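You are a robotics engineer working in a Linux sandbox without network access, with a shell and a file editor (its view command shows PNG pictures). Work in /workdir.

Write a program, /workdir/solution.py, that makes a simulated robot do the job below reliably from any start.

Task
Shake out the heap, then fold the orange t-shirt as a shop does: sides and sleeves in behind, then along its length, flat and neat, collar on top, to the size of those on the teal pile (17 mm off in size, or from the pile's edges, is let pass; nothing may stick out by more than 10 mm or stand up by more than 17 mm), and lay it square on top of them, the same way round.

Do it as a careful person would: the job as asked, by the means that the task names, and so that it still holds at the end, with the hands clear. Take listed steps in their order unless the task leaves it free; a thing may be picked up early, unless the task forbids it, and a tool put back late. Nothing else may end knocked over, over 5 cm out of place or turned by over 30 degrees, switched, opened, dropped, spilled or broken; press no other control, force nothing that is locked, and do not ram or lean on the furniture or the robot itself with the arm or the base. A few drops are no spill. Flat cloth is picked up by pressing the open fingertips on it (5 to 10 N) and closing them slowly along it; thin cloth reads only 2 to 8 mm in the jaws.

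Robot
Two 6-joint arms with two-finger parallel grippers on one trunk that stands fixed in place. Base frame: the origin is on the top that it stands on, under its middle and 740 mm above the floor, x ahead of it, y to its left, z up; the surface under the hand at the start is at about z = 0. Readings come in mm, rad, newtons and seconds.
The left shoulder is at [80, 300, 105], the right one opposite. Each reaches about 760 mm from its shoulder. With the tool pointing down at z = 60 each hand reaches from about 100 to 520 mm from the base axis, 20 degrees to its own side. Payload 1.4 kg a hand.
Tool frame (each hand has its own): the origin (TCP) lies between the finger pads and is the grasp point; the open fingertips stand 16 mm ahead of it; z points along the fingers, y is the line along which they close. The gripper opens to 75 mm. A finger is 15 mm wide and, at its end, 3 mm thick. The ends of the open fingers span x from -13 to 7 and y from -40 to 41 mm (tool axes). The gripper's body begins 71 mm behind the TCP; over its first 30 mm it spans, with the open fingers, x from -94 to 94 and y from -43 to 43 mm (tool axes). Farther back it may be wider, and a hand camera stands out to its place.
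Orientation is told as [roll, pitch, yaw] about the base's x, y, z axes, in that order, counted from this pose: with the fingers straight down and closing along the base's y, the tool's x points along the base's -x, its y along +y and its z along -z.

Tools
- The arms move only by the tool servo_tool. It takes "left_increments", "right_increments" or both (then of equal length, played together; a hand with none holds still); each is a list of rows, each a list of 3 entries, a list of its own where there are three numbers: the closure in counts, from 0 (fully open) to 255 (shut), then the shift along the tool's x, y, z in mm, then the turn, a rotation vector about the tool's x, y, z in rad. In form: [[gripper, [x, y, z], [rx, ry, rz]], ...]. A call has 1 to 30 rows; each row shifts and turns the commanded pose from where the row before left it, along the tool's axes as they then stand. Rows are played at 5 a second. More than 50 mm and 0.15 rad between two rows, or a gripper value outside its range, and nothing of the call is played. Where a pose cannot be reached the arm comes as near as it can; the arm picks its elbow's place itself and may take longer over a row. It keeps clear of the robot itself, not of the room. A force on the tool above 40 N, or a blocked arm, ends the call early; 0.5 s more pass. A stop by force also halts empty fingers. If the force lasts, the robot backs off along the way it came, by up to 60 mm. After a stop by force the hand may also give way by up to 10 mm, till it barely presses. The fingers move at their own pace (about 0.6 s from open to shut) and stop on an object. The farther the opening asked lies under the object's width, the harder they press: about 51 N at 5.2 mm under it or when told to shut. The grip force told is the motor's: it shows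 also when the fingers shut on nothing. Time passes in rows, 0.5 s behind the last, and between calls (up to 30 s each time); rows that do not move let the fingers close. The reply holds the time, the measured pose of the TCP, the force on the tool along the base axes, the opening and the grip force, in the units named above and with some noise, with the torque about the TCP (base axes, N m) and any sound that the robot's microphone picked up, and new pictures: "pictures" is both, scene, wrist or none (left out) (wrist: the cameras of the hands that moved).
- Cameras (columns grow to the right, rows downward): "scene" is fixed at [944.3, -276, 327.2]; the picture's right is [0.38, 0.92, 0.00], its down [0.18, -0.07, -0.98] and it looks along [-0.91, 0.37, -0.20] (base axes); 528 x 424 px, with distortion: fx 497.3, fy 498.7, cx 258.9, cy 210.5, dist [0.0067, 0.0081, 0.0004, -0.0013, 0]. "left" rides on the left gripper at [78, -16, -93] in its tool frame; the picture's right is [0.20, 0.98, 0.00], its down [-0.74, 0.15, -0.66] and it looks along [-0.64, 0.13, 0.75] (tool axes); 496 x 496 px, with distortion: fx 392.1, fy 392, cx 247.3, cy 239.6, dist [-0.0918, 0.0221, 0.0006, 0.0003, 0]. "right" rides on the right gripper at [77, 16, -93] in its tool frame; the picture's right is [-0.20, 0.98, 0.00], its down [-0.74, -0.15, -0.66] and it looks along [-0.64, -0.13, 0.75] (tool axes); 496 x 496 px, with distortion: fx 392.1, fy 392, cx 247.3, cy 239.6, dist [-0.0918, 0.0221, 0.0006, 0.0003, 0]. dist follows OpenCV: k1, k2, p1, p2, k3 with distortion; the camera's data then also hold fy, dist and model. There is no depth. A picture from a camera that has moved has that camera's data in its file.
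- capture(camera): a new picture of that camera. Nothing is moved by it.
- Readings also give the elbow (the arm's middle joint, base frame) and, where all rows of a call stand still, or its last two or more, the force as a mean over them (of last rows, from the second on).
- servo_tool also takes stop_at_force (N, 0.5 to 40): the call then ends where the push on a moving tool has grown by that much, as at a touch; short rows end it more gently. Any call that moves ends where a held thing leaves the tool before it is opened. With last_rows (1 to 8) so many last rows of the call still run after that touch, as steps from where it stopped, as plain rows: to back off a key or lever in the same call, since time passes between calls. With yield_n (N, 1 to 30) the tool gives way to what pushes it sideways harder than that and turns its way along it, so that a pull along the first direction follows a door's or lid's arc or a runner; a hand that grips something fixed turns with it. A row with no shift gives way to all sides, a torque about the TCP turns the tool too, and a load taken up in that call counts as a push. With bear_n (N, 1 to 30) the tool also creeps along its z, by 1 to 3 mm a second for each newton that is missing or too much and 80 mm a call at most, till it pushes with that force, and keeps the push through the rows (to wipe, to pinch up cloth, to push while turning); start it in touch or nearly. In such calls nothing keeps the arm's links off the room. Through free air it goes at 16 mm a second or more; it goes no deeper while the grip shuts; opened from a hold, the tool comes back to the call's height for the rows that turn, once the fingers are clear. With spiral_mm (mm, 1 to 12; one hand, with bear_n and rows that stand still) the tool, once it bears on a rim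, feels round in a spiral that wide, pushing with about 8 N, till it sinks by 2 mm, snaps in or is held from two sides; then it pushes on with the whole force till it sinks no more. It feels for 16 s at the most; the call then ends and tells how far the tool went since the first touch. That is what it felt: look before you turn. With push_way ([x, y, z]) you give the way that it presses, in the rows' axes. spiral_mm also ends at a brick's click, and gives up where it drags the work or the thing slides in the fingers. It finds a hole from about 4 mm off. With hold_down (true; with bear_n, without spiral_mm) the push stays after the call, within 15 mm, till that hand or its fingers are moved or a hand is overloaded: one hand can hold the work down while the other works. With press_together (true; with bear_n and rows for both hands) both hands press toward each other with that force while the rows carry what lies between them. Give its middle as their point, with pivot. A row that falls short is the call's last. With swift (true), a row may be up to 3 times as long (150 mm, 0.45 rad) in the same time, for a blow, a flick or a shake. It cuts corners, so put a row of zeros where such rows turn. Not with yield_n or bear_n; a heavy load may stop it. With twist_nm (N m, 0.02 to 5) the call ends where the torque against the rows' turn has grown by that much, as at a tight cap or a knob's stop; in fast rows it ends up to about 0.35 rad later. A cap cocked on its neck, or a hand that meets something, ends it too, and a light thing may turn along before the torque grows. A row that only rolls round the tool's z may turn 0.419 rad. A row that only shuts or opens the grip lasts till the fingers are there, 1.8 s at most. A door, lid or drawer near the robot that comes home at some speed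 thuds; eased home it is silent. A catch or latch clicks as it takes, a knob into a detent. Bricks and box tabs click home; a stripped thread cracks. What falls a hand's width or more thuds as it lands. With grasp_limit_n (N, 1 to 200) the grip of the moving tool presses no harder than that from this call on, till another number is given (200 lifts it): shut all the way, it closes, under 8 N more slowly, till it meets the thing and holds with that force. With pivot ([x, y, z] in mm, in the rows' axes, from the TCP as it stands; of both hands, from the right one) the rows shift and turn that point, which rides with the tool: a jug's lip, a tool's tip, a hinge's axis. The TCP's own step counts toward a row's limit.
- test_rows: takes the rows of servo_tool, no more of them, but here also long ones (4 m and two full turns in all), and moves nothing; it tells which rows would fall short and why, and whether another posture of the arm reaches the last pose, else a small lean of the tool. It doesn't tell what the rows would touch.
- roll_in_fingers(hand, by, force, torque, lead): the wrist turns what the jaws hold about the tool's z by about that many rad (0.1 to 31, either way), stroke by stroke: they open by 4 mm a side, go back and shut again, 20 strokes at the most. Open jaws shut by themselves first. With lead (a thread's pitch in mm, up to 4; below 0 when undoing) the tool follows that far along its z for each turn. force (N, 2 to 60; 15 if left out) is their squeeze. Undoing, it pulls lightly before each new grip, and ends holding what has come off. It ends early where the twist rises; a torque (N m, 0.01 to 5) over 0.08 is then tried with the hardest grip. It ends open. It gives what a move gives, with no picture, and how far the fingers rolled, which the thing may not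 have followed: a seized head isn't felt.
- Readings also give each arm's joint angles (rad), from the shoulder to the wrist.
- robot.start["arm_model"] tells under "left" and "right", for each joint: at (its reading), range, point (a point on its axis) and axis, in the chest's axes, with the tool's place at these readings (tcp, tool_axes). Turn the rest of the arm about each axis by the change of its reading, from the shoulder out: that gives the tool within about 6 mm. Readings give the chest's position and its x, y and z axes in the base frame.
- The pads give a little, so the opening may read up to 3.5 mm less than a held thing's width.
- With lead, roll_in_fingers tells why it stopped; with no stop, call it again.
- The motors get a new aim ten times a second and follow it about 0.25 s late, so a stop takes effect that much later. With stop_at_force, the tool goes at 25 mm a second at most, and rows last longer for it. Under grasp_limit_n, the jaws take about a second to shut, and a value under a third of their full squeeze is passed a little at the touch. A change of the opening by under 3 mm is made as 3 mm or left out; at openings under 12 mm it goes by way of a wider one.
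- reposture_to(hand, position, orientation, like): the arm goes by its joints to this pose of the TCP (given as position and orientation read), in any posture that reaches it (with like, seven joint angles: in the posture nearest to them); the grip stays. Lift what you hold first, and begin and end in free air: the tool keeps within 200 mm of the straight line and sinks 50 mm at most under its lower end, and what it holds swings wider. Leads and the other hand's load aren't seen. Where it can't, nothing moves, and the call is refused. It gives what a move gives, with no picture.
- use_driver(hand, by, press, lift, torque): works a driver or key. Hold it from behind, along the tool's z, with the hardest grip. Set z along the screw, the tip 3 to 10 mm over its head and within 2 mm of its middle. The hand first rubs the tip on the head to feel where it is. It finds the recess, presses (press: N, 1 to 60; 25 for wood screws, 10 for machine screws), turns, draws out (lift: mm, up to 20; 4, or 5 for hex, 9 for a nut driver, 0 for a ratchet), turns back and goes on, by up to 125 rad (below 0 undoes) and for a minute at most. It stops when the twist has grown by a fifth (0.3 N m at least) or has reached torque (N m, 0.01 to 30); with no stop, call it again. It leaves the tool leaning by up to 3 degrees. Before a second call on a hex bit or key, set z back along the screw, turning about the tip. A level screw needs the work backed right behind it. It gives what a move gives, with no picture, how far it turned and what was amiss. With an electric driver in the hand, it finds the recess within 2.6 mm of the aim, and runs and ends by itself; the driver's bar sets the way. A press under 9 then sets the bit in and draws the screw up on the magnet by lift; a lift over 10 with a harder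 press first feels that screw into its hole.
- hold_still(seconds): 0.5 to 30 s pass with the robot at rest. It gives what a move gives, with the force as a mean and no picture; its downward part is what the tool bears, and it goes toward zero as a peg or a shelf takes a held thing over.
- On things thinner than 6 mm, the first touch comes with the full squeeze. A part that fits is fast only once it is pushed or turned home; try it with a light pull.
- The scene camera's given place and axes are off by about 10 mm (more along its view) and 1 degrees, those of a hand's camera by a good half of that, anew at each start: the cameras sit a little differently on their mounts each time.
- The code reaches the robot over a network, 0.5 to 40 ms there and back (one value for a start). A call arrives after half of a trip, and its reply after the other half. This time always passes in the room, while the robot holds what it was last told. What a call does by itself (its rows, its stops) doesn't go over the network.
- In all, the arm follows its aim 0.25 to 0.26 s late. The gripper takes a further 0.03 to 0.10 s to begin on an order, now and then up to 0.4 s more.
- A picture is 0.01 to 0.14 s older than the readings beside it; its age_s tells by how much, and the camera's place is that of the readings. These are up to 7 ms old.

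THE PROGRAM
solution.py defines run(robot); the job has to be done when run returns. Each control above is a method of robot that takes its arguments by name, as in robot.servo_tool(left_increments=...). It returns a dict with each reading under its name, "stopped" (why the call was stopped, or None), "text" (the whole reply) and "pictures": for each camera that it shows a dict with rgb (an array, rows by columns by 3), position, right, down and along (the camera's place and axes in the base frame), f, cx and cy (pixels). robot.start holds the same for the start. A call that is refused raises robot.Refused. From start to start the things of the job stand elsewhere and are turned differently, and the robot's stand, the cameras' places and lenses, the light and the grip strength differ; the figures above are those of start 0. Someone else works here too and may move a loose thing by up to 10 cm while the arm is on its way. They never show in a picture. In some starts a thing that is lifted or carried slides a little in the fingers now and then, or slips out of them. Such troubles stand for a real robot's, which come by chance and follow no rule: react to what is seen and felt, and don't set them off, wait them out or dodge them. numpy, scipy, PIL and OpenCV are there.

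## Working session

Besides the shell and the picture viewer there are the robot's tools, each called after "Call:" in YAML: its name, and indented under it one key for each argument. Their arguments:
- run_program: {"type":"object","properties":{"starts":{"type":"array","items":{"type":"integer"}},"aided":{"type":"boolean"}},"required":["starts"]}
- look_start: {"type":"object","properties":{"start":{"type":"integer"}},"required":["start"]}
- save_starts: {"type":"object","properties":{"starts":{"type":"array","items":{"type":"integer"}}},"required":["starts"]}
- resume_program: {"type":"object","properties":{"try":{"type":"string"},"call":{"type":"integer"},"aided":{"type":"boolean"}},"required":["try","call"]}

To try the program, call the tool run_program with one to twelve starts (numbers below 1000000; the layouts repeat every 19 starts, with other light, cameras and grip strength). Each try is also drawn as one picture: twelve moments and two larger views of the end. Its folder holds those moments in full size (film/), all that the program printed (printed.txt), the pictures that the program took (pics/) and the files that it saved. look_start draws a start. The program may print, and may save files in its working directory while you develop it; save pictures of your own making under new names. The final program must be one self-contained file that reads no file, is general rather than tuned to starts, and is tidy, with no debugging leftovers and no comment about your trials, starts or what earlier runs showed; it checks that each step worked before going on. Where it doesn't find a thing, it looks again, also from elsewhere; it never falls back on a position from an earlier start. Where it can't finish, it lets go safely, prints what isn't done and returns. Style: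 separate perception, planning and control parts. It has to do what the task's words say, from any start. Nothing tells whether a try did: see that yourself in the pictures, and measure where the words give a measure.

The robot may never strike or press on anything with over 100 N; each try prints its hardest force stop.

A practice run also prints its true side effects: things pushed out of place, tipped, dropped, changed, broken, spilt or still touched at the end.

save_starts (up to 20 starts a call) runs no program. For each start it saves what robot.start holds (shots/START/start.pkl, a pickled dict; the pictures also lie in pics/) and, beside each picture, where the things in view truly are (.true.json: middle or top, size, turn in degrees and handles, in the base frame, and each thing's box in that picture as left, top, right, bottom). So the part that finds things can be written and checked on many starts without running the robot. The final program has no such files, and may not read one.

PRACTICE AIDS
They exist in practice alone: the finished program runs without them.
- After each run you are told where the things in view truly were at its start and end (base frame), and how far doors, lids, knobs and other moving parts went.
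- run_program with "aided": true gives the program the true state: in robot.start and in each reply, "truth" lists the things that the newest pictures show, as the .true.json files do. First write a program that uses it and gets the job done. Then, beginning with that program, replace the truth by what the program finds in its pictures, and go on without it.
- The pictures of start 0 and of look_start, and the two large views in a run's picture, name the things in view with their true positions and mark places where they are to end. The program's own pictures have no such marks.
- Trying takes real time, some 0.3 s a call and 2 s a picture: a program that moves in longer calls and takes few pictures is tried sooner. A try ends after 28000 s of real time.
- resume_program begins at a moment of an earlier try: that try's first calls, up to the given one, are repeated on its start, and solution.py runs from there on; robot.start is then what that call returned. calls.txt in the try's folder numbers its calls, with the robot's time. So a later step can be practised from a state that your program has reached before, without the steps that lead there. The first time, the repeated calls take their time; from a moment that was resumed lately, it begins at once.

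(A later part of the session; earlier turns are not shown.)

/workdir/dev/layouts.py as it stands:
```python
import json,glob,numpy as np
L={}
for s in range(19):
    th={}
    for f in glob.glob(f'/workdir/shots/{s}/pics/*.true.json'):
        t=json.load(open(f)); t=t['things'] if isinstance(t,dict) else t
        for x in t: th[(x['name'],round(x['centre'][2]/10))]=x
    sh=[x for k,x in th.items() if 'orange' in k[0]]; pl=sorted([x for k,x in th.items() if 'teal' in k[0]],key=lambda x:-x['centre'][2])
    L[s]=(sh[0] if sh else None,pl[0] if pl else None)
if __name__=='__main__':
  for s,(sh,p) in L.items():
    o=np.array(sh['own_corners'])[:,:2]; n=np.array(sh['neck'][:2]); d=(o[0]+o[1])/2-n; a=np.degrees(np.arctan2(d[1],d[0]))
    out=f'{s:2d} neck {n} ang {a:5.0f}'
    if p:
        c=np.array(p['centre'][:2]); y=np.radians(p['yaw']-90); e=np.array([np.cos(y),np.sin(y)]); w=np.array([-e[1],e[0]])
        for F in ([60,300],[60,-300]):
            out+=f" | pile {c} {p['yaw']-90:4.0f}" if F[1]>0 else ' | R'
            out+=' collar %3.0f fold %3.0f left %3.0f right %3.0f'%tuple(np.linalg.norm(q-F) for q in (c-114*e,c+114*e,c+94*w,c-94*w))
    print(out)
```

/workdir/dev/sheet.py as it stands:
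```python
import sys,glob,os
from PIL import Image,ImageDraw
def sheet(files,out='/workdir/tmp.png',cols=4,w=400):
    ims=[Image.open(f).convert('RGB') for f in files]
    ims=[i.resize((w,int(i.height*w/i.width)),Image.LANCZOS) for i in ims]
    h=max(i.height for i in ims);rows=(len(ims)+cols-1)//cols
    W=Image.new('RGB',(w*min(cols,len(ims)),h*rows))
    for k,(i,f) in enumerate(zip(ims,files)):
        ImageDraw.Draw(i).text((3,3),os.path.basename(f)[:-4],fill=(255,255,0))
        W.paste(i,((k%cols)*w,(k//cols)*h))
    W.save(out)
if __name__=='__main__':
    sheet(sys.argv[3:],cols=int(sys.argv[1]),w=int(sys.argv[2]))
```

```bash
cd /workdir; cat src/b2_plan.py src/c_control.py
```

```text
# ---------------------------------------------------------------- planning: postures

TOOL_X, TOOL_Y, TOOL_Z = np.eye(3)


@dataclass
class Goal:
    """A place for the fingertips, and wishes: (tool axis, way it should point, weight in mm per rad)."""
    tip: np.ndarray
    wishes: list
    opening: float = 0.0
    firm: tuple = (5.0, 5.0, 5.0)


class Body:
    """An arm at given readings as a set of balls, with how the joints move them."""
    HAND = np.array([[-44, 0, -140], [-44, 0, -90], [-60, 22, -85], [-60, -22, -85], [-20, 0, -35],
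                     [30, 0, -110], [78, 0, -93], [0, 0, 5]], float)
    RADII = np.array([45, 45, 65, 54, 36, 36, 40, 50, 40, 40, 40, 45, 45, 45, 45, 35, 35, 22, 15, 30, 12.0])
    MOVED = np.arange(6) < np.array([0, 0, 0, 1, 2, 2, 2, 2, 3, 3, 3, 3, 4] + [6] * 8)[:, None]
    BASE, WRIST = slice(0, 7), slice(12, None)

    def __init__(self, arm, q):
        tcp, tool, points, axes = chain = arm.chain(q)
        rotation, shift = arm.correction(arm.posture(q, chain))
        self.tip, self.tool = rotation @ (tcp + tool @ TIP) + shift, rotation @ tool
        foot, forearm = lifted(arm.foot, 0), points[3] - points[2]
        share = np.array([[0.25], [0.5], [0.75], [1.0]])
        self.balls = np.vstack([foot + [[0, -70, 0], [0, 70, 0], [0, 0, 35]], points[1],
                                points[1] + share * (points[2] - points[1]),
                                points[2] + share * forearm + (1 - share) * 55 * unit(cross(forearm, axes[2])),
                                points[4], tcp + self.HAND @ tool.T])
        self.heights = self.balls @ rotation[2] + shift[2]
        self.motion = cross(axes, self.balls[:, None] - points) * self.MOVED[..., None]
        self.tip_motion, self.axes = cross(axes, self.tip - points), axes


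class Postures:
    """Finds joint readings that meet goals and keep clear of the robot, the table and the pile."""
    POLE = np.array([[14 - 0.084 * z, 0, z, 30] for z in range(0, 560, 40)])
    ARM_GAP, BODY_GAP, TABLE_GAP, JOINT_GAP = 38.0, 18.0, 6.0, 0.1

    def __init__(self, arms):
        self.arms, self.obstacles = arms, np.zeros((0, 4))

    def terms(self, q, bodies, goals):
        """Weighted misfits and their slopes by both arms' joints; the hard ones and the soft ones."""
        hard, soft = [], []

        def add(kind, misfit, weight, **slopes_by_hand):
            slope = np.zeros((len(misfit), 12))
            for name, block in slopes_by_hand.items():
                slope[:, 6 * HANDS.index(name):][:, :6] = block
            kind.append(weight * np.c_[misfit, slope])

        def too_near(first, radii, second, gap):
            offset = first[:, None] - second[:, :3]
            distance = np.linalg.norm(offset, axis=2)
            short = distance - radii[:, None] - second[:, 3] - gap
            i, j = np.nonzero(short < 0)
            return i, j, short[i, j], (offset[i, j] / distance[i, j, None])[:, None]

        for hand, goal in goals.items():
            body, limits = bodies[hand], self.arms[hand].limits
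            add(hard, body.tip - goal.tip, np.c_[list(goal.firm)], **{hand: body.tip_motion.T})
            for axis, way, weight in goal.wishes:
                now = body.tool @ axis
                add(soft, now - way, weight, **{hand: cross(body.axes, now).T})
            over = q[hand] - np.clip(q[hand], limits[:, 0] + self.JOINT_GAP, limits[:, 1] - self.JOINT_GAP)
            add(hard, over, 1500, **{hand: np.diag(over != 0)})
            balls, radii, motion = (part[Body.WRIST] for part in (body.balls, Body.RADII, body.motion))
            i, j, short, way = too_near(balls, radii, np.c_[body.balls, Body.RADII][Body.BASE], self.BODY_GAP)
            add(hard, short, 3, **{hand: ((motion[i] - body.motion[j]) * way).sum(2)})
            i, _, short, way = too_near(body.balls[4:], Body.RADII[4:], self.POLE, self.BODY_GAP)
            add(hard, short, 3, **{hand: (body.motion[4:][i] * way).sum(2)})
            i, _, short, way = too_near(balls[:-1], radii[:-1], self.obstacles, self.TABLE_GAP)
            add(hard, short, 3, **{hand: (motion[i] * way).sum(2)})
            short = (body.heights - Body.RADII)[Body.WRIST][:-1] - self.TABLE_GAP
            add(hard, short[short < 0], 3, **{hand: motion[:-1][short < 0, :, 2]})
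        if len(bodies) == 2:
            left, right = bodies["left"], bodies["right"]
            i, j, short, way = too_near(left.balls, Body.RADII, np.c_[right.balls, Body.RADII], self.ARM_GAP)
            add(hard, short, 3, left=(left.motion[i] * way).sum(2), right=-(right.motion[j] * way).sum(2))
        return np.vstack(hard), np.vstack([np.zeros((0, 13))] + soft)

    def solve(self, goals, start, rounds=25, stay=6.0):
        """Readings near the start that meet the goals, how far they miss (about mm), and the wishes' cost.

        Hands that have a start but no goal stand still and are kept clear of.
        """
        q = {hand: np.array(angles, float) for hand, angles in start.items()}
        free = np.repeat([hand in goals for hand in HANDS], 6)
        bodies = {hand: Body(self.arms[hand], q[hand]) for hand in q}
        best, damping = None, 400.0
        for _ in range(rounds):
            hard, soft = self.terms(q, bodies, goals)
            drift = stay * np.concatenate([q[hand] - start[hand] for hand in HANDS if hand in goals])
            cost = hard[:, 0] @ hard[:, 0] + soft[:, 0] @ soft[:, 0] + drift @ drift
            if best is None or cost < best[0]:
                settled = best is not None and best[0] - cost < 0.01 * cost + 0.02
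                best, damping = (cost, q, hard, soft, drift), damping / 3
                if settled:
                    break
            else:
                damping = damping * 6 + 300
            _, q, hard, soft, drift = best
            terms = np.vstack([hard, soft])
            slope = terms[:, 1:][:, free]
            change = np.zeros(12)
            change[free] = -np.linalg.solve(slope.T @ slope + (damping + stay ** 2) * np.eye(free.sum()),
                                            slope.T @ terms[:, 0] + stay * drift)
            change *= min(1.0, 0.35 / max(np.abs(change).max(), 1e-9))
            q = {hand: angles + change[6 * HANDS.index(hand):][:6] for hand, angles in q.items()}
            bodies = {hand: Body(self.arms[hand], q[hand]) if hand in goals else bodies[hand] for hand in q}
        _, q, hard, soft, _ = best
        return q, np.linalg.norm(hard[:, 0]) / 3, np.linalg.norm(soft[:, 0])

    def follow(self, courses, start):
        """Paths along the hands' lists of goals, with the worst miss and the worst cost on the way."""
        paths, q, miss, cost = {hand: [] for hand in courses}, start, 0.0, 0.0
        for goals in zip(*courses.values()):
            q, this_miss, this_cost = self.solve(dict(zip(courses, goals)), q)
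            miss, cost = max(miss, this_miss), max(cost, this_cost)
            for hand, goal in zip(courses, goals):
                paths[hand].append((q[hand], goal.opening))
        return paths, miss, cost

    def transit(self, ends, start, lowest):
        """Paths through free air to the end readings: evenly by the joints, bent round what is in the way."""
        paths, miss, q = {hand: [] for hand in ends}, 0.0, dict(start)
        count = int(max(np.abs(ends[hand] - start[hand]).max() for hand in ends) / 0.25) + 1
        for left in range(count, 1, -1):
            q.update({hand: q[hand] + (ends[hand] - q[hand]) / left for hand in ends})
            tips = {hand: self.arms[hand].true_pose(q[hand])[0] for hand in ends}
            goals = {hand: Goal(lifted(tip, max(tip[2], lowest)), [], firm=(0.1, 0.1, 5.0 * (tip[2] < lowest) + 0.1))
                     for hand, tip in tips.items()}
            q, this_miss, _ = self.solve(goals, q, stay=40.0)
            miss = max(miss, this_miss)
            for hand in ends:
                paths[hand].append(q[hand])
        return {hand: paths[hand] + [ends[hand]] for hand in ends}, miss


@dataclass
class Grip:
    """A pinch at an edge: where the inner finger lands, and which way from it the outer one does."""
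    point: np.ndarray
    outward: np.ndarray
    opening: float = 36.0
    z: float = 2.0

    def middle(self, share_open=1.0):
        return lifted(self.point + self.outward * self.opening * share_open / 2, self.z)


@dataclass
class Waypoint:
    """Where held cloth is to be, how far it has swung about the vertical, and how the fingers should point."""
    tip: np.ndarray
    swing: float = 0.0
    pointing: tuple = (0.0, 0.0, -1.0)


def carrying(tool, line, course):
    """Goals that take cloth along a course. The line of its fold, as it lay when gripped, stays level."""
    held = tool.T @ lifted(line, 0)
    return [Goal(w.tip, [(held, lifted(heading(bearing(line) + w.swing), 0), 40), (TOOL_Z, unit(w.pointing), 10)])
            for w in course]


def plan_grips(postures, grips, line, courses, others):
    """The best readings for these grips, from which the courses can be followed; None if there are none."""
    best = np.inf, None
    for signs in itertools.product((1, -1), repeat=len(grips)):
        goals, q = {}, dict(others)
        for (hand, grip), sign in zip(grips.items(), signs):
            arm, across = postures.arms[hand], sign * grip.outward
            roll = wrap(bearing(across) - np.pi / 2 - bearing(grip.point - arm.foot)) * arm.axes[5, 2]
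            goals[hand] = Goal(grip.middle(0.5), [(TOOL_Y, lifted(across, 0), 150), (TOOL_Z, -UP, 20)])
            q[hand] = arm.seed(grip.point, roll)
        if any(abs(q[hand][5]) > 2.5 for hand in grips):
            continue
        q, miss, cost = postures.solve(goals, q, stay=1.0)
        tools = {hand: postures.arms[hand].true_pose(q[hand])[1] for hand in grips}
        total = 10 * miss + cost + 300 * max(abs(tool[2, 1]) for tool in tools.values())
        if total < min(best[0], 200):
            _, miss, cost = postures.follow({hand: carrying(tools[hand], line, courses[hand]) for hand in grips}, q)
            total += 10 * miss + cost
            if total < best[0]:
                best = total, {hand: q[hand] for hand in grips}
    return best
# ---------------------------------------------------------------- control

def closure(opening):
    return int(np.clip(round(255 * (1 - opening / FULL_OPEN)), 0, 255))


class Driver:
    """Moves the arms along paths given in true coordinates, and keeps what they report.

    A path is a list of (joint readings, opening in mm), one for each row.
    """
    ROW_MM, ROW_RAD = 48.0, 0.145

    def __init__(self, robot):
        self.robot, self.reply = robot, robot.start
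        chest = np.array(self.reply["chest position"])
        self.arms = {hand: Arm(self.reply["arm_model"][hand], chest) for hand in HANDS}
        self.postures, self.aim, self.told = Postures(self.arms), {}, {}
        self.opening = {hand: FULL_OPEN for hand in HANDS}
        for hand in HANDS:
            self.take_up(hand)

    def joints(self, hand):
        return np.array(self.reply[hand + "_joint angles"])[Arm.JOINTS]

    def pose(self, hand):
        return self.arms[hand].true_pose(self.joints(hand))

    def aimed(self, hand):
        return self.arms[hand].true_pose(self.aim[hand])

    def width(self, hand):
        return self.reply[hand + "_gripper_width"]

    def take_up(self, hand):
        """Count the next rows from where the hand stands."""
        self.aim[hand] = self.joints(hand)
        self.told[hand] = self.arms[hand].chain(self.aim[hand])[:2]

    def rows_between(self, hand, first, second, pace=1.0):
        (p0, r0), (p1, r1) = (self.arms[hand].chain(q)[:2] for q in (first, second))
        return max(np.linalg.norm(p1 - p0) / self.ROW_MM, np.linalg.norm(turn_between(r0, r1)) / self.ROW_RAD) / pace

    def play(self, paths, pictures="none", swift=False, **options):
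        """Play the hands' paths together. Returns whether they were played to the end as asked."""
        count = max(len(path) for path in paths.values())
        paths = {hand: path + path[-1:] * (count - len(path)) for hand, path in paths.items()}
        last, steps = dict(self.aim), []
        for k in range(count):
            need = max(self.rows_between(hand, last[hand], path[k][0], 3 if swift else 1)
                       for hand, path in paths.items())
            for share in np.linspace(0, 1, 2 if need <= 1 else int(need * 1.15) + 2)[1:]:
                steps.append({hand: (last[hand] + share * (path[k][0] - last[hand]), path[k][1])
                              for hand, path in paths.items()})
            last.update({hand: path[k][0] for hand, path in paths.items()})
        if swift:
            options["swift"] = True
        for first in range(0, len(steps), 30):
            rows = {hand + "_increments": [self.row(hand, *step[hand]) for step in steps[first:first + 30]]
                    for hand in paths}
            self.reply = self.robot.servo_tool(pictures=pictures if first + 30 >= len(steps) else "none",
                                               **rows, **options)
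            short = [hand for hand in paths if hand + " hand out of reach" in self.reply["text"]]
            if short or self.reply["stopped"]:
                for hand in paths if self.reply["stopped"] else short:
                    self.take_up(hand)
                return False
        return True

    def row(self, hand, q, opening):
        (p0, r0), (p1, r1) = self.told[hand], self.arms[hand].chain(q)[:2]
        self.told[hand], self.aim[hand], self.opening[hand] = (p1, r1), q, opening
        return [closure(opening), (r0.T @ (p1 - p0)).tolist(), (r0.T @ turn_between(r0, r1)).tolist()]

    def travel(self, ends, openings=None, lowest=75.0, pictures="none"):
        """Take empty hands through free air to these readings."""
        routes, _ = self.postures.transit(ends, self.aim, lowest)
        count = len(next(iter(routes.values())))
        paths, last = {hand: [] for hand in ends}, dict(self.aim)
        for k in range(count):
            rows = int(max(self.rows_between(hand, last[hand], routes[hand][k], 2) for hand in ends)) + 1
            for hand in ends:
                opening = (openings or self.opening)[hand]
                paths[hand] += [(q, opening) for q in np.linspace(last[hand], routes[hand][k], rows + 1)[1:]]
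                last[hand] = routes[hand][k]
        return self.play({hand: path + path[-1:] * (1 if pictures == "none" else 2) for hand, path in paths.items()},
                         pictures, swift=True)

    def follow(self, courses, pictures="none", **options):
        """Take the hands along lists of goals."""
        paths, miss, _ = self.postures.follow(courses, self.aim)
        return self.play(paths, pictures, **options) and miss < 8

    def straight(self, hand, tip, rows, opening=None):
        """Goals along a straight line, with the tool as it stands."""
        start, tool = self.aimed(hand)
        wishes = [(TOOL_Y, tool[:, 1], 100), (TOOL_Z, tool[:, 2], 30)]
        return [Goal(place, wishes, self.opening[hand] if opening is None else opening)
                for place in np.linspace(start, tip, rows + 1)[1:]]

    def still(self, hand, rows=1, opening=None):
        return [(self.aim[hand], self.opening[hand] if opening is None else opening)] * rows


class Eyes:
    """Aims the hand cameras and takes views."""
    WRISTS = {1: (1.45, 1.2, 1.9), -1: (1.45, 1.94, -1.9)}     # rolled either way, the camera looks down
    FREE_RAY = np.array([0.0, -0.25, 1.0])                      # the middle of what the fingers leave free
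    PARK = np.array([-0.45, -0.15, 1.6, 1.4, 1.57, 0.0])

    def __init__(self, driver):
        self.driver, self.mount, self.fingers = driver, {}, {}
        for hand in HANDS:
            place, axes = View(driver.reply["pictures"][hand]).given
            tcp, tool = driver.told[hand]
            self.mount[hand] = tool.T @ (place - tcp) - TIP, tool.T @ axes

    def posture_for(self, hand, target, roll, height=410.0):
        """Joint readings from which the hand's camera looks down on the target."""
        arm = self.driver.arms[hand]
        place, axes = self.mount[hand]

        def misfit(q):
            tip, tool = arm.true_pose(np.r_[q, self.WRISTS[roll]])
            eye, ray = tip + tool @ place, tool @ axes @ self.FREE_RAY
            hit = eye[:2] - ray[:2] * eye[2] / min(ray[2], -0.2)
            return np.r_[hit - target, 2 * (eye[2] - height), 3000 * min(0.0, q[1] + 0.42), 3000 * max(0.0, q[1] - 0.45)]

        q = np.array([bearing(target - arm.foot) * arm.axes[0, 2] - 0.35 * roll, -0.2, 1.5])
        for _ in range(12):
            residual, jacobian = slopes(misfit, q)
            q = q - np.clip(np.linalg.lstsq(jacobian, residual, rcond=None)[0], -0.25, 0.25)
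        return np.r_[q, self.WRISTS[roll]]

    def park(self, *hands):
        self.driver.travel({hand: self.PARK for hand in hands}, dict.fromkeys(hands, FULL_OPEN))

    def look_from(self, postures):
        """Move the given hands to these joint readings and take their cameras' views."""
        driver = self.driver
        if not driver.travel(postures, dict.fromkeys(postures, FULL_OPEN), pictures="wrist"):
            driver.play({hand: driver.still(hand, 2, FULL_OPEN) for hand in postures}, "wrist")
        return [self.view(hand) for hand in postures]

    def view(self, hand):
        driver = self.driver
        view = View(driver.reply["pictures"][hand], driver.arms[hand], driver.joints(hand))
        if hand in self.fingers:
            view.labels[self.fingers[hand]] = HIDDEN
        for other in HANDS:
            tcp, _, points, _ = driver.arms[other].chain(driver.joints(other))
            foot = lifted(points[0], 0)
            view.hide_links([foot, *points[1:3]] if other == hand else [foot, *points[1:], tcp])
        return view

    def look_at(self, hand, target, roll=None, height=410.0):
        if roll is None:
            roll = 1 if self.driver.aim[hand][5] > 0 else -1
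        return self.look_from({hand: self.posture_for(hand, np.asarray(target), roll, height)})[0]
```

```bash
cd /workdir; cat src/d_survey.py src/x_dev.py dev/prim.py dev/e8.py dev/e8r.py dev/mk.sh
```

```text
def survey(driver, eyes):
    """Look over the table, find the flat shirt, and calibrate both arms on it."""
    arms, views = driver.arms, []
    eyes.park(*HANDS)
    for swing in (-0.9, -0.35, 0.1):
        views += eyes.look_from({hand: np.r_[swing, -0.2, 1.45, Eyes.WRISTS[1]] for hand in HANDS})
    for hand, other in (HANDS, HANDS[::-1]):
        driver.travel({other: np.r_[-0.6, -0.2, 1.45, Eyes.WRISTS[1]]})
        views += eyes.look_from({hand: np.r_[0.6, -0.2, 1.45, Eyes.WRISTS[1]]})
    shirt, agreement = match_pattern(whole_table(views, CLOTH_Z))
    if shirt is None:
        raise Trouble("no orange shirt was found")
    corners = shirt.world([[410, 140], [410, -140], [120, 190], [120, -190]])
    for hand, other in (HANDS[::-1], HANDS):
        arm = arms[hand]
        eyes.park(other)
        reach = np.linalg.norm(corners - arm.foot, axis=1)
        for roll in (1, -1):
            for k in np.argsort(reach * -roll):
                if 230 < reach[k] < 700:
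                    views.append(eyes.look_at(hand, corners[k], roll))
        for k in np.argsort(np.abs(reach - 440))[:2]:
            out = unit(corners[k] - arm.foot)
            tip = arm.foot + out * np.clip(reach[k] - 20, 260, 500)
            goal = Goal(lifted(tip, 130), [(TOOL_Y, cross(UP, lifted(out, 0)), 50), (TOOL_Z, unit(lifted(0.42 * out, -1)), 50)])
            q, miss, _ = driver.postures.solve({hand: goal}, {hand: arm.seed(tip, 0.0)}, stay=1.0)
            if miss < 2 and reach[k] < 640:
                views += eyes.look_from(q)
    eyes.park(*HANDS)
    tips = {}
    for hand in HANDS:
        own = [view for view in views if view.arm is arms[hand]]
        mask, tips[hand] = find_fingers(own)
        eyes.fingers[hand] = grown(mask, 3)
        for view in own:
            view.labels[eyes.fingers[hand]] = HIDDEN
    shirt, misfit = calibrate(arms, views, tips, shirt)
    return shirt, misfit, agreement, views


import pickle, time, os, sys
np.set_printoptions(precision=1, suppress=True, linewidth=200)
T0 = time.time()
LOG = open('log.txt', 'w')
def say(*a):
    print(*a, file=LOG, flush=True)
def things(reply, name='orange'):
    t = reply.get('truth') or []
    t = t['things'] if isinstance(t, dict) else t
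    return [x for x in t if name in x['name']]
_play = Driver.play
NCALL = [0]
def play(self, paths, *a, **k):
    ok = _play(self, paths, *a, **k)
    r = self.reply
    for h in paths:
        p, R = self.pose(h); c, _ = self.aimed(h)
        say(f"  [{NCALL[0]}] {sys._getframe(1).f_code.co_name + '<' + sys._getframe(2).f_code.co_name:18s} t={r['clock']:.1f} real={time.time()-T0:.0f} {h[0]} aim{c} off{p-c} z{np.round(R[:,2]*100).astype(int)} F{np.array(r[h+'_wrist_force'])} w={r[h+'_gripper_width']}", '' if ok else 'FAIL %s %s' % (r['stopped'], [x for x in r['text'].split('\n') if 'reach' in x]))
    return ok
Driver.play = play
class Counted:
    def __init__(s, r): s.r = r; s.start = r.start; s.Refused = r.Refused
    def __getattr__(s, n):
        def f(*a, **k):
            NCALL[0] += 1
            return getattr(s.r, n)(*a, **k)
        return f
def tell(d, frame, tag):
    for x in things(d.reply):
        say(tag, 'own', np.c_[frame.local(np.array(x['own_corners'])), np.array(x['own_corners'])[:, 2]].round().astype(int).tolist(), 'neck', frame.local(x['neck']).round(), 'top', x['top_z'], 'open', x['lies_open'], {k: v for k, v in x.items() if k not in ('own_corners', 'neck', 'top_z', 'lies_open', 'corners', 'centre', 'name', 'box')})
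def draw(views, frame, name, z=8, ur=(-60, 500), vr=(-300, 300)):
    t = TopView(views, frame, ur, vr, z, 1.0); im = t.rgb.copy()
    for v in (-94.5, 94.5): im[::6, int(v - vr[0])] = (0, 0, 255)
    for u in (0, 217, 434):
        if ur[0] < u < ur[1]: im[int(u - ur[0]), ::6] = (0, 0, 255)
    cv2.imwrite(name + '.png', im[..., ::-1])
import re
START = int(re.findall(r'start(\d+)', os.getcwd())[-1]) if 'start' in os.getcwd() else -1
def setup(robot):
    f = f'/workdir/cache/{START}.pkl'
    r = Counted(robot)
    if os.path.exists(f):
        s, e, sh, fingers = pickle.load(open(f, 'rb'))
        now = robot.start; r.start = s
        d = Driver(r); eyes = Eyes(d); d.reply = now; eyes.fingers = fingers
        for h in HANDS: d.arms[h].errors = e[h]; d.take_up(h); d.opening[h] = 75. if d.width(h) > 20 else 0.
        shirt = Frame(*sh)
        if now['clock'] == 0: eyes.park(*HANDS)
    else:
        d = Driver(r); eyes = Eyes(d)
        shirt, misfit, agree, views = survey(d, eyes)
        pickle.dump((robot.start, {h: d.arms[h].errors for h in HANDS}, (shirt.origin, shirt.angle), eyes.fingers), open(f, 'wb'))
    return d, eyes, shirt
def snap(d, name, *cams):
    for c in cams:
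        cv2.imwrite(f'{name}_{c}.png', d.robot.capture(camera=c)['pictures'][c]['rgb'][..., ::-1])
def overview(d, eyes, shirt, name, z=8):
    V = []
    for h, pts in (('left', [(110, 90), (340, 90)]), ('right', [(110, -90), (340, -90)])):
        for p in pts: V.append(eyes.look_at(h, shirt.world(p), 1))
        eyes.park(h)
    draw(V, shirt, name, z); tell(d, shirt, name)
    return V
def pinch(d, grips, q, force=5., rows=6):
    P = d.postures
    tools = {h: d.arms[h].true_pose(q[h])[1] for h in grips}
    wishes = {h: [(TOOL_Y, unit(tools[h][:, 1] * [1, 1, 0]), 200), (TOOL_Z, tools[h][:, 2], 30)] for h in grips}
    above, _, _ = P.solve({h: Goal(g.middle() + 55 * UP, wishes[h]) for h, g in grips.items()}, {**d.aim, **q})
    ok = d.travel({h: above[h] for h in grips}, {h: g.opening for h, g in grips.items()})
    ok &= d.follow({h: [Goal(g.middle() + z * UP, wishes[h], g.opening) for z in (35, 14)] for h, g in grips.items()})
    fix = {h: 0.7 * (g.middle() - d.pose(h)[0]) * [1, 1, 0] for h, g in grips.items()}
    shares = np.r_[1, np.linspace(1, 0, rows + 1)[1:], 0]
    paths, miss, _ = P.follow({h: [Goal(g.middle(s) + fix[h], wishes[h], g.opening * s) for s in shares] for h, g in grips.items()}, d.aim)
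    press = {h: [(d.arms[h].pressing(x, force), w) for x, w in paths[h]] for h in grips}
    ok &= d.play({h: paths[h][:1] + press[h][:1] * 2 for h in grips}, 'wrist')
    landed = {}
    for h, g in grips.items():
        tip, tool = d.pose(h)
        landed[h] = tip[:2] - g.outward * d.width(h) / 2
        say('   landed', h, landed[h] - g.point, 'tipz', round(tip[2], 1), 'level', round(tool[2, 1], 3))
    ok &= d.play({h: press[h][1:] for h in grips}, 'wrist')
    shift = {h: d.pose(h)[0][:2] - landed[h] for h in grips}
    say('   shift', shift, 'miss', miss, ok)
    return landed, shift
def release(d, hands, away=None, pictures='both', opening=28.):
    d.play({h: d.still(h, 2, opening) for h in hands})
    d.follow({h: d.straight(h, d.aimed(h)[0] - 25 * d.aimed(h)[1][:, 2] + 40 * UP + (0 if away is None else lifted(away, 0)), 3) for h in hands}, pictures)
LINE = 94.5
def side_grips(sg, at=0.42, margin=20, hem_u=412):
    n = np.array([.54, .84]); cuff = np.array([97, 261.]) + at * np.array([89, -57.])
    return {'sleeve': ((cuff - margin * n) * [1, sg], n * [1, sg]), 'hem': (np.array([hem_u, sg * (166.5 - margin)]), np.array([0., sg])),
            'mid': (np.array([280, sg * (166.5 - margin)]), np.array([0., sg]))}
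def side_course(frame, uv, sg, hk, n, z1=14, excess=10, point=0.0):
    dd = abs(uv[1]) - LINE
    return [Waypoint(lifted(frame.world([uv[0], sg * (LINE + dd * np.cos(t) + excess * t / np.pi)]), 4 + (z1 - 4) * t / np.pi + hk * dd * np.sin(t)), 0., lifted(point * t / np.pi * sg * frame.axes[1], -1)) for t in np.linspace(0, np.pi, n + 1)[1:]]
def side(d, eyes, shirt, sg, jobs, name, hk=0.75, drag=None, look=True, point=0.0, z1=14, **kw):
    G = side_grips(sg, **kw)
    grips = {h: Grip(shirt.world(G[k][0]), G[k][1] @ shirt.axes) for h, k in jobs.items()}
    goal = drag or shirt
    def courses(uv, start, n):
        out = {}
        for h in jobs:
            c = []
            if drag:
                m = max(2, int(np.linalg.norm(drag.world(uv[h]) - start[h]) / 20) if n > 6 else 2) if not out else m
                c = [Waypoint(lifted(p, 8)) for p in np.linspace(start[h], drag.world(uv[h]), m + 1)]
            out[h] = c + side_course(goal if drag else Frame(shirt.origin + start[h] - shirt.world(uv[h]), shirt.angle), uv[h], sg, hk, n, point=point, z1=z1)
        return out
    cost, q = plan_grips(d.postures, grips, shirt.axes[0], courses({h: G[k][0] for h, k in jobs.items()}, {h: g.point for h, g in grips.items()}, 5), d.aim)
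    say(name, 'plan cost', cost)
    if q is None: raise Trouble('no plan')
    landed, shift = pinch(d, grips, q); tell(d, shirt, name + ' pinched')
    C = courses({h: shirt.local(landed[h]) for h in jobs}, {h: d.pose(h)[0][:2] for h in jobs}, 14)
    C = {h: carrying(d.pose(h)[1], shirt.axes[0], C[h]) for h in jobs}
    if drag: d.follow({h: c[:-14] for h, c in C.items()}, 'both'); tell(d, goal, name + ' dragged')
    d.follow({h: c[-14:-7] for h, c in C.items()}, 'both'); tell(d, goal, name + ' top')
    d.follow({h: c[-7:] for h, c in C.items()}, 'both'); tell(d, goal, name + ' over')
    release(d, list(jobs))
    eyes.park(*jobs)
    if look: overview(d, eyes, goal, name)
    return goal
def true_frame(d, sg):
    # frame from the unfolded side's true corners
    x = things(d.robot.capture(camera='scene')) or things(d.reply)
    o = np.array(x[0]['own_corners'])[:, :2]; hem = o[0 if sg > 0 else 1]; neck = np.array(x[0]['neck'][:2])
    return Frame(neck, bearing(hem - neck) - sg * np.arctan2(166.5, 434.5))
def widths(V, frame, z=8, us=(20, 60, 120, 200, 280, 350, 420)):
    t = TopView(V, frame, (-60, 500), (-300, 300), z, 2.0); b = t.blob(ORANGE)
    return [(int(t.v[b[int((u + 60) / 2)]].min()), int(t.v[b[int((u + 60) / 2)]].max())) if b[int((u + 60) / 2)].any() else None for u in us]
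def side1(d, eyes, shirt, sg, h, name, g, n, span, H, bulge, du, excess=10, z1=16, point=0., force=7., drag=0.):
    g, n = np.array(g, float) * [1, sg], unit(n) * [1, sg]
    grips = {h: Grip(shirt.world(g), n @ shirt.axes, span)}
    def course(frame, uv, k):
        dd = abs(uv[1]) - LINE; out = []
        for s in np.linspace(0, 1, k + 1)[1:]:
            t = np.pi * s; a = (1 - np.cos(t)) / 2
            out.append(Waypoint(lifted(frame.world([uv[0] + bulge * np.sin(t) + du * a * a, sg * (abs(uv[1]) - a * (2 * dd - excess))]), 4 + (z1 - 4) * s + H * np.sin(t)), 0., lifted(point * s * sg * frame.axes[1], -1)))
        return out
    cost, q = plan_grips(d.postures, grips, shirt.axes[0], {h: course(shirt, g, 5)}, d.aim)
    say(name, 'plan cost', cost)
    if q is None: raise Trouble('no plan')
    landed, shift = pinch(d, grips, q, force=force); tell(d, shirt, name + ' pinched'); w = d.width(h)
    C = carrying(d.pose(h)[1], shirt.axes[0], course(Frame(shirt.origin + shift[h], shirt.angle), shirt.local(landed[h]), 16))
    d.follow({h: C[:8]}, 'wrist'); tell(d, shirt, name + ' top')
    d.follow({h: C[8:]}, 'wrist'); tell(d, shirt, name + ' over'); w = (w, d.width(h))
    release(d, [h], pictures='wrist')
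    eyes.park(h)
    f = true_frame(d, -sg) if sg > 0 else shirt
    V = overview(d, eyes, f, name)
    x = things(d.reply)[0]; txt = f'g{g} s{span} H{H} b{bulge} du{du}'
    say('RESULT', START, name, txt, w, [k[sg > 0] for k in widths(V, f)], 'hem', f.local(x['own_corners'][int(sg < 0)]).round(), 'top', x['top_z'])
    im = cv2.imread(name + '.png'); cv2.putText(im, txt + f" top{x['top_z']}", (5, 550), 0, 0.7, (255, 0, 0), 2); cv2.imwrite(name + '.png', im)
    return f
def run(robot):
    d, eyes, shirt = setup(robot)
    Z1, Z2, C1, C2 = ((118, 170), (.2, .98), 40), ((140, 172), (.3, .95), 34), ((118, 198), (.54, .84), 36), ((97, 210), (.54, .84), 36)
    plan = {2: [(Z1, 45, 35, -10), (Z1, 75, 0, -10)], 5: [(Z2, 45, 35, -10), (Z2, 45, 0, -30)], 12: [(C1, 45, 35, -25), (C1, 80, 30, -25)], 21: [(C2, 45, 35, -25), (C2, 45, 0, -25)],
            24: [(Z1, 30, 0, -25), (Z1, 60, 35, -30)], 4: [(Z2, 70, 30, -15), (Z2, 30, 40, -15)], 13: [(C1, 45, 0, -25), (Z1, 45, 50, -20)], 17: [(C1, 30, 40, -35), (C1, 60, 45, -10)]}[START]
    for sg, (G, H, b, du) in zip((1, -1), plan):
        shirt = side1(d, eyes, shirt, sg, HANDS[sg < 0], 'm%d' % (1 + (sg < 0)), *G, H, b, du)
#!/bin/bash
cd /workdir; cat src/a_head.py src/b_percept.py src/b2_plan.py src/c_control.py src/d_survey.py src/x_dev.py "$@" > solution.py; python3 -m py_compile solution.py; date
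```

```bash
cd /workdir; ls runs/012_start21 runs/012_start21/pics | head -80; grep -v '^  \[' runs/012_start21/log.txt | cut -c1-420; python3 dev/layouts.py; cat runs/012_start21/calls.txt | tail -40 | cut -c1-160
```

```text
runs/012_start21:
calls.txt
film
film.png
log.txt
m1.png
m2.png
pics
printed.txt
solution.py

runs/012_start21/pics:
000_left.json
000_left.png
000_right.json
000_right.png
000_scene.json
000_scene.png
004_left.json
004_left.png
006_left.json
006_left.png
007_left.json
007_left.png
008_left.json
008_left.png
011_left.json
011_left.png
013_scene.json
013_scene.png
014_left.json
014_left.png
015_left.json
015_left.png
018_right.json
018_right.png
019_right.json
019_right.png
024_right.json
024_right.png
025_right.json
025_right.png
027_right.json
027_right.png
028_right.json
028_right.png
031_right.json
031_right.png
033_left.json
033_left.png
035_left.json
035_left.png
037_right.json
037_right.png
039_right.json
039_right.png
m1 plan cost 8.075312123287365
   landed left [ 2.9 -1.3] tipz 6.2 level 0.002
   shift {'left': array([1.3, 7.6])} miss 0.030204600585458638 True
m1 pinched own [[437, 168, 2], [429, -165, 2], [82, -241, 2], [82, 234, 11]] neck [ 2. 13.] top 21.0 open 1.0 {}
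m1 top own [[437, 168, 2], [429, -165, 2], [82, -241, 2], [112, 129, 53]] neck [ 2. 13.] top 70.0 open 0.93 {}
m1 over own [[409, 38, 18], [429, -164, 2], [82, -241, 2], [57, 15, 21]] neck [ 2. 12.] top 37.0 open 0.73 {}
m1 own [[406, 39, 15], [432, -165, 2], [86, -252, 2], [56, -7, 27]] neck [0. 0.] top 40.0 open 0.73 {}
RESULT 21 m1 g[ 97. 210.] s36 H45 b35 du-25 (3.8, 3.8) [76, 76, 74, 68, 64, 58, 54] hem [406.  39.] top 40.0
m2 plan cost 12.761908188143627
   landed right [1.9 2.2] tipz 6.0 level 0.004
   shift {'right': array([ 2.7, -8.5])} miss 0.015325645975988544 True
m2 pinched own [[403, 37, 15], [433, -166, 2], [89, -243, 13], [53, -31, 22]] neck [ -2. -15.] top 39.0 open 0.71 {}
m2 top own [[403, 36, 15], [427, -83, 13], [87, -135, 48], [54, -31, 22]] neck [ -2. -15.] top 65.0 open 0.55 {}
m2 over own [[401, 35, 15], [405, -43, 21], [59, -22, 28], [52, -11, 5]] neck [ -2. -14.] top 39.0 open 0.41 {}
m2 own [[402, 36, 15], [405, -51, 19], [62, -12, 50], [54, -15, 13]] neck [ -1. -16.] top 51.0 open 0.43 {}
RESULT 21 m2 g[  97. -210.] s36 H45 b0 du-25 (3.5, 3.5) [-104, -100, -92, -80, -76, -68, -60] hem [405. -51.] top 51.0
 0 neck [88. 53.] ang   -12 | pile [335. 462.]  -14 collar 251 fold 408 left 391 right 262 | R collar 807 fold 830 left 904 right 717
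 1 neck [ 99. -95.] ang     3 | pile [360. 358.]  -18 collar 213 fold 409 left 361 right 273 | R collar 719 fold 745 left 817 right 630
 2 neck [ 85. -32.] ang     2 | pile [337. 416.]  -14 collar 220 fold 398 left 364 right 255 | R collar 762 fold 790 left 861 right 675
 3 neck [ 256. -502.] ang    45 | pile [250.  57.]   42 collar 336 fold 321 left 215 right 402 | R collar 300 fold 513 left 445 right 383
 4 neck [ 88. -35.] ang     1 | pile [257. 483.]  -19 collar 238 fold 338 left 355 right 191 | R collar 825 fold 806 left 901 right 714
 5 neck [74.  0.] ang     2 | pile [352. 366.]    2 collar 189 fold 412 left 330 right 297 | R collar 686 fold 783 left 813 right 644
 6 neck [ 94. -74.] ang     0 | pile [396. 424.]   -1 collar 255 fold 466 left 402 right 336 | R collar 759 fold 851 left 885 right 713
 7 neck [73. 37.] ang    -5 | pile [357. 452.]  -11 collar 254 fold 429 left 399 right 285 | R collar 796 fold 837 left 901 right 716
 8 neck [98. 29.] ang    -9 | pile [388. 449.]  -24 collar 297 fold 444 left 435 right 297 | R collar 826 fold 825 left 912 right 724
 9 neck [75. 24.] ang    -4 | pile [272. 439.]   35 collar 140 fold 367 left 268 right 273 | R collar 684 fold 860 left 831 right 713
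10 neck [  95. -104.] ang     9 | pile [302. 387.]  -27 collar 197 fold 345 left 332 right 199 | R collar 752 fold 722 left 822 right 635
11 neck [ 98. -86.] ang    -0 | pile [375. 354.]   20 collar 208 fold 432 left 317 right 349 | R collar 649 fold 811 left 794 right 664
12 neck [92. 14.] ang    -6 | pile [400. 511.]  -17 collar 336 fold 483 left 475 right 335 | R collar 875 fold 898 left 973 right 786
13 neck [102. -46.] ang    -5 | pile [292. 377.]  -12 collar 157 fold 348 left 303 right 213 | R collar 711 fold 738 left 809 right 622
14 neck [ 131. -165.] ang     3 | pile [386. 287.]    8 collar 215 fold 439 left 323 right 355 | R collar 610 fold 746 left 749 right 599
15 neck [ 83. -57.] ang     4 | pile [339. 419.]   32 collar 192 fold 416 left 303 right 331 | R collar 683 fold 865 left 831 right 719
16 neck [ 354. -511.] ang    58 | pile [219.  76.]   60 collar 338 fold 250 left 193 right 362 | R collar 295 fold 522 left 430 right 407
17 neck [79. -3.] ang     1 | pile [344. 417.]  -18 collar 232 fold 401 left 375 right 256 | R collar 772 fold 787 left 865 right 677
18 neck [ 343. -491.] ang    55 | pile [215.  96.]   41 collar 287 fold 273 left 163 right 350 | R collar 329 fold 529 left 476 right 391
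1 1.5 s servo_tool
2 3.3 s servo_tool
3 4.2 s servo_tool
4 5.4 s servo_tool
5 7.3 s servo_tool
6 9.5 s servo_tool
7 11.7 s servo_tool
8 12.8 s servo_tool
9 13.9 s servo_tool
10 16.1 s servo_tool
11 16.2 s capture
12 18.8 s servo_tool
13 20.4 s servo_tool
14 22.8 s servo_tool
15 25.4 s servo_tool
16 26.8 s servo_tool
17 29.3 s servo_tool
18 32.2 s servo_tool
19 33.1 s servo_tool
20 34.3 s servo_tool
21 36.2 s servo_tool
22 38.5 s servo_tool
23 40.6 s servo_tool
24 41.8 s servo_tool
25 42.9 s servo_tool
26 44.9 s servo_tool
27 47.5 s servo_tool
28 49.0 s servo_tool
29 51.5 s servo_tool
30 54.1 s servo_tool
31 55.4 s servo_tool
32 57.9 s servo_tool
```

```bash
cd /workdir; python3 dev/sheet.py 4 480 runs/012_start{12,21,13,17}/m1.png runs/012_start{12,21,13,17}/m2.png
```

```text
(no output)
```

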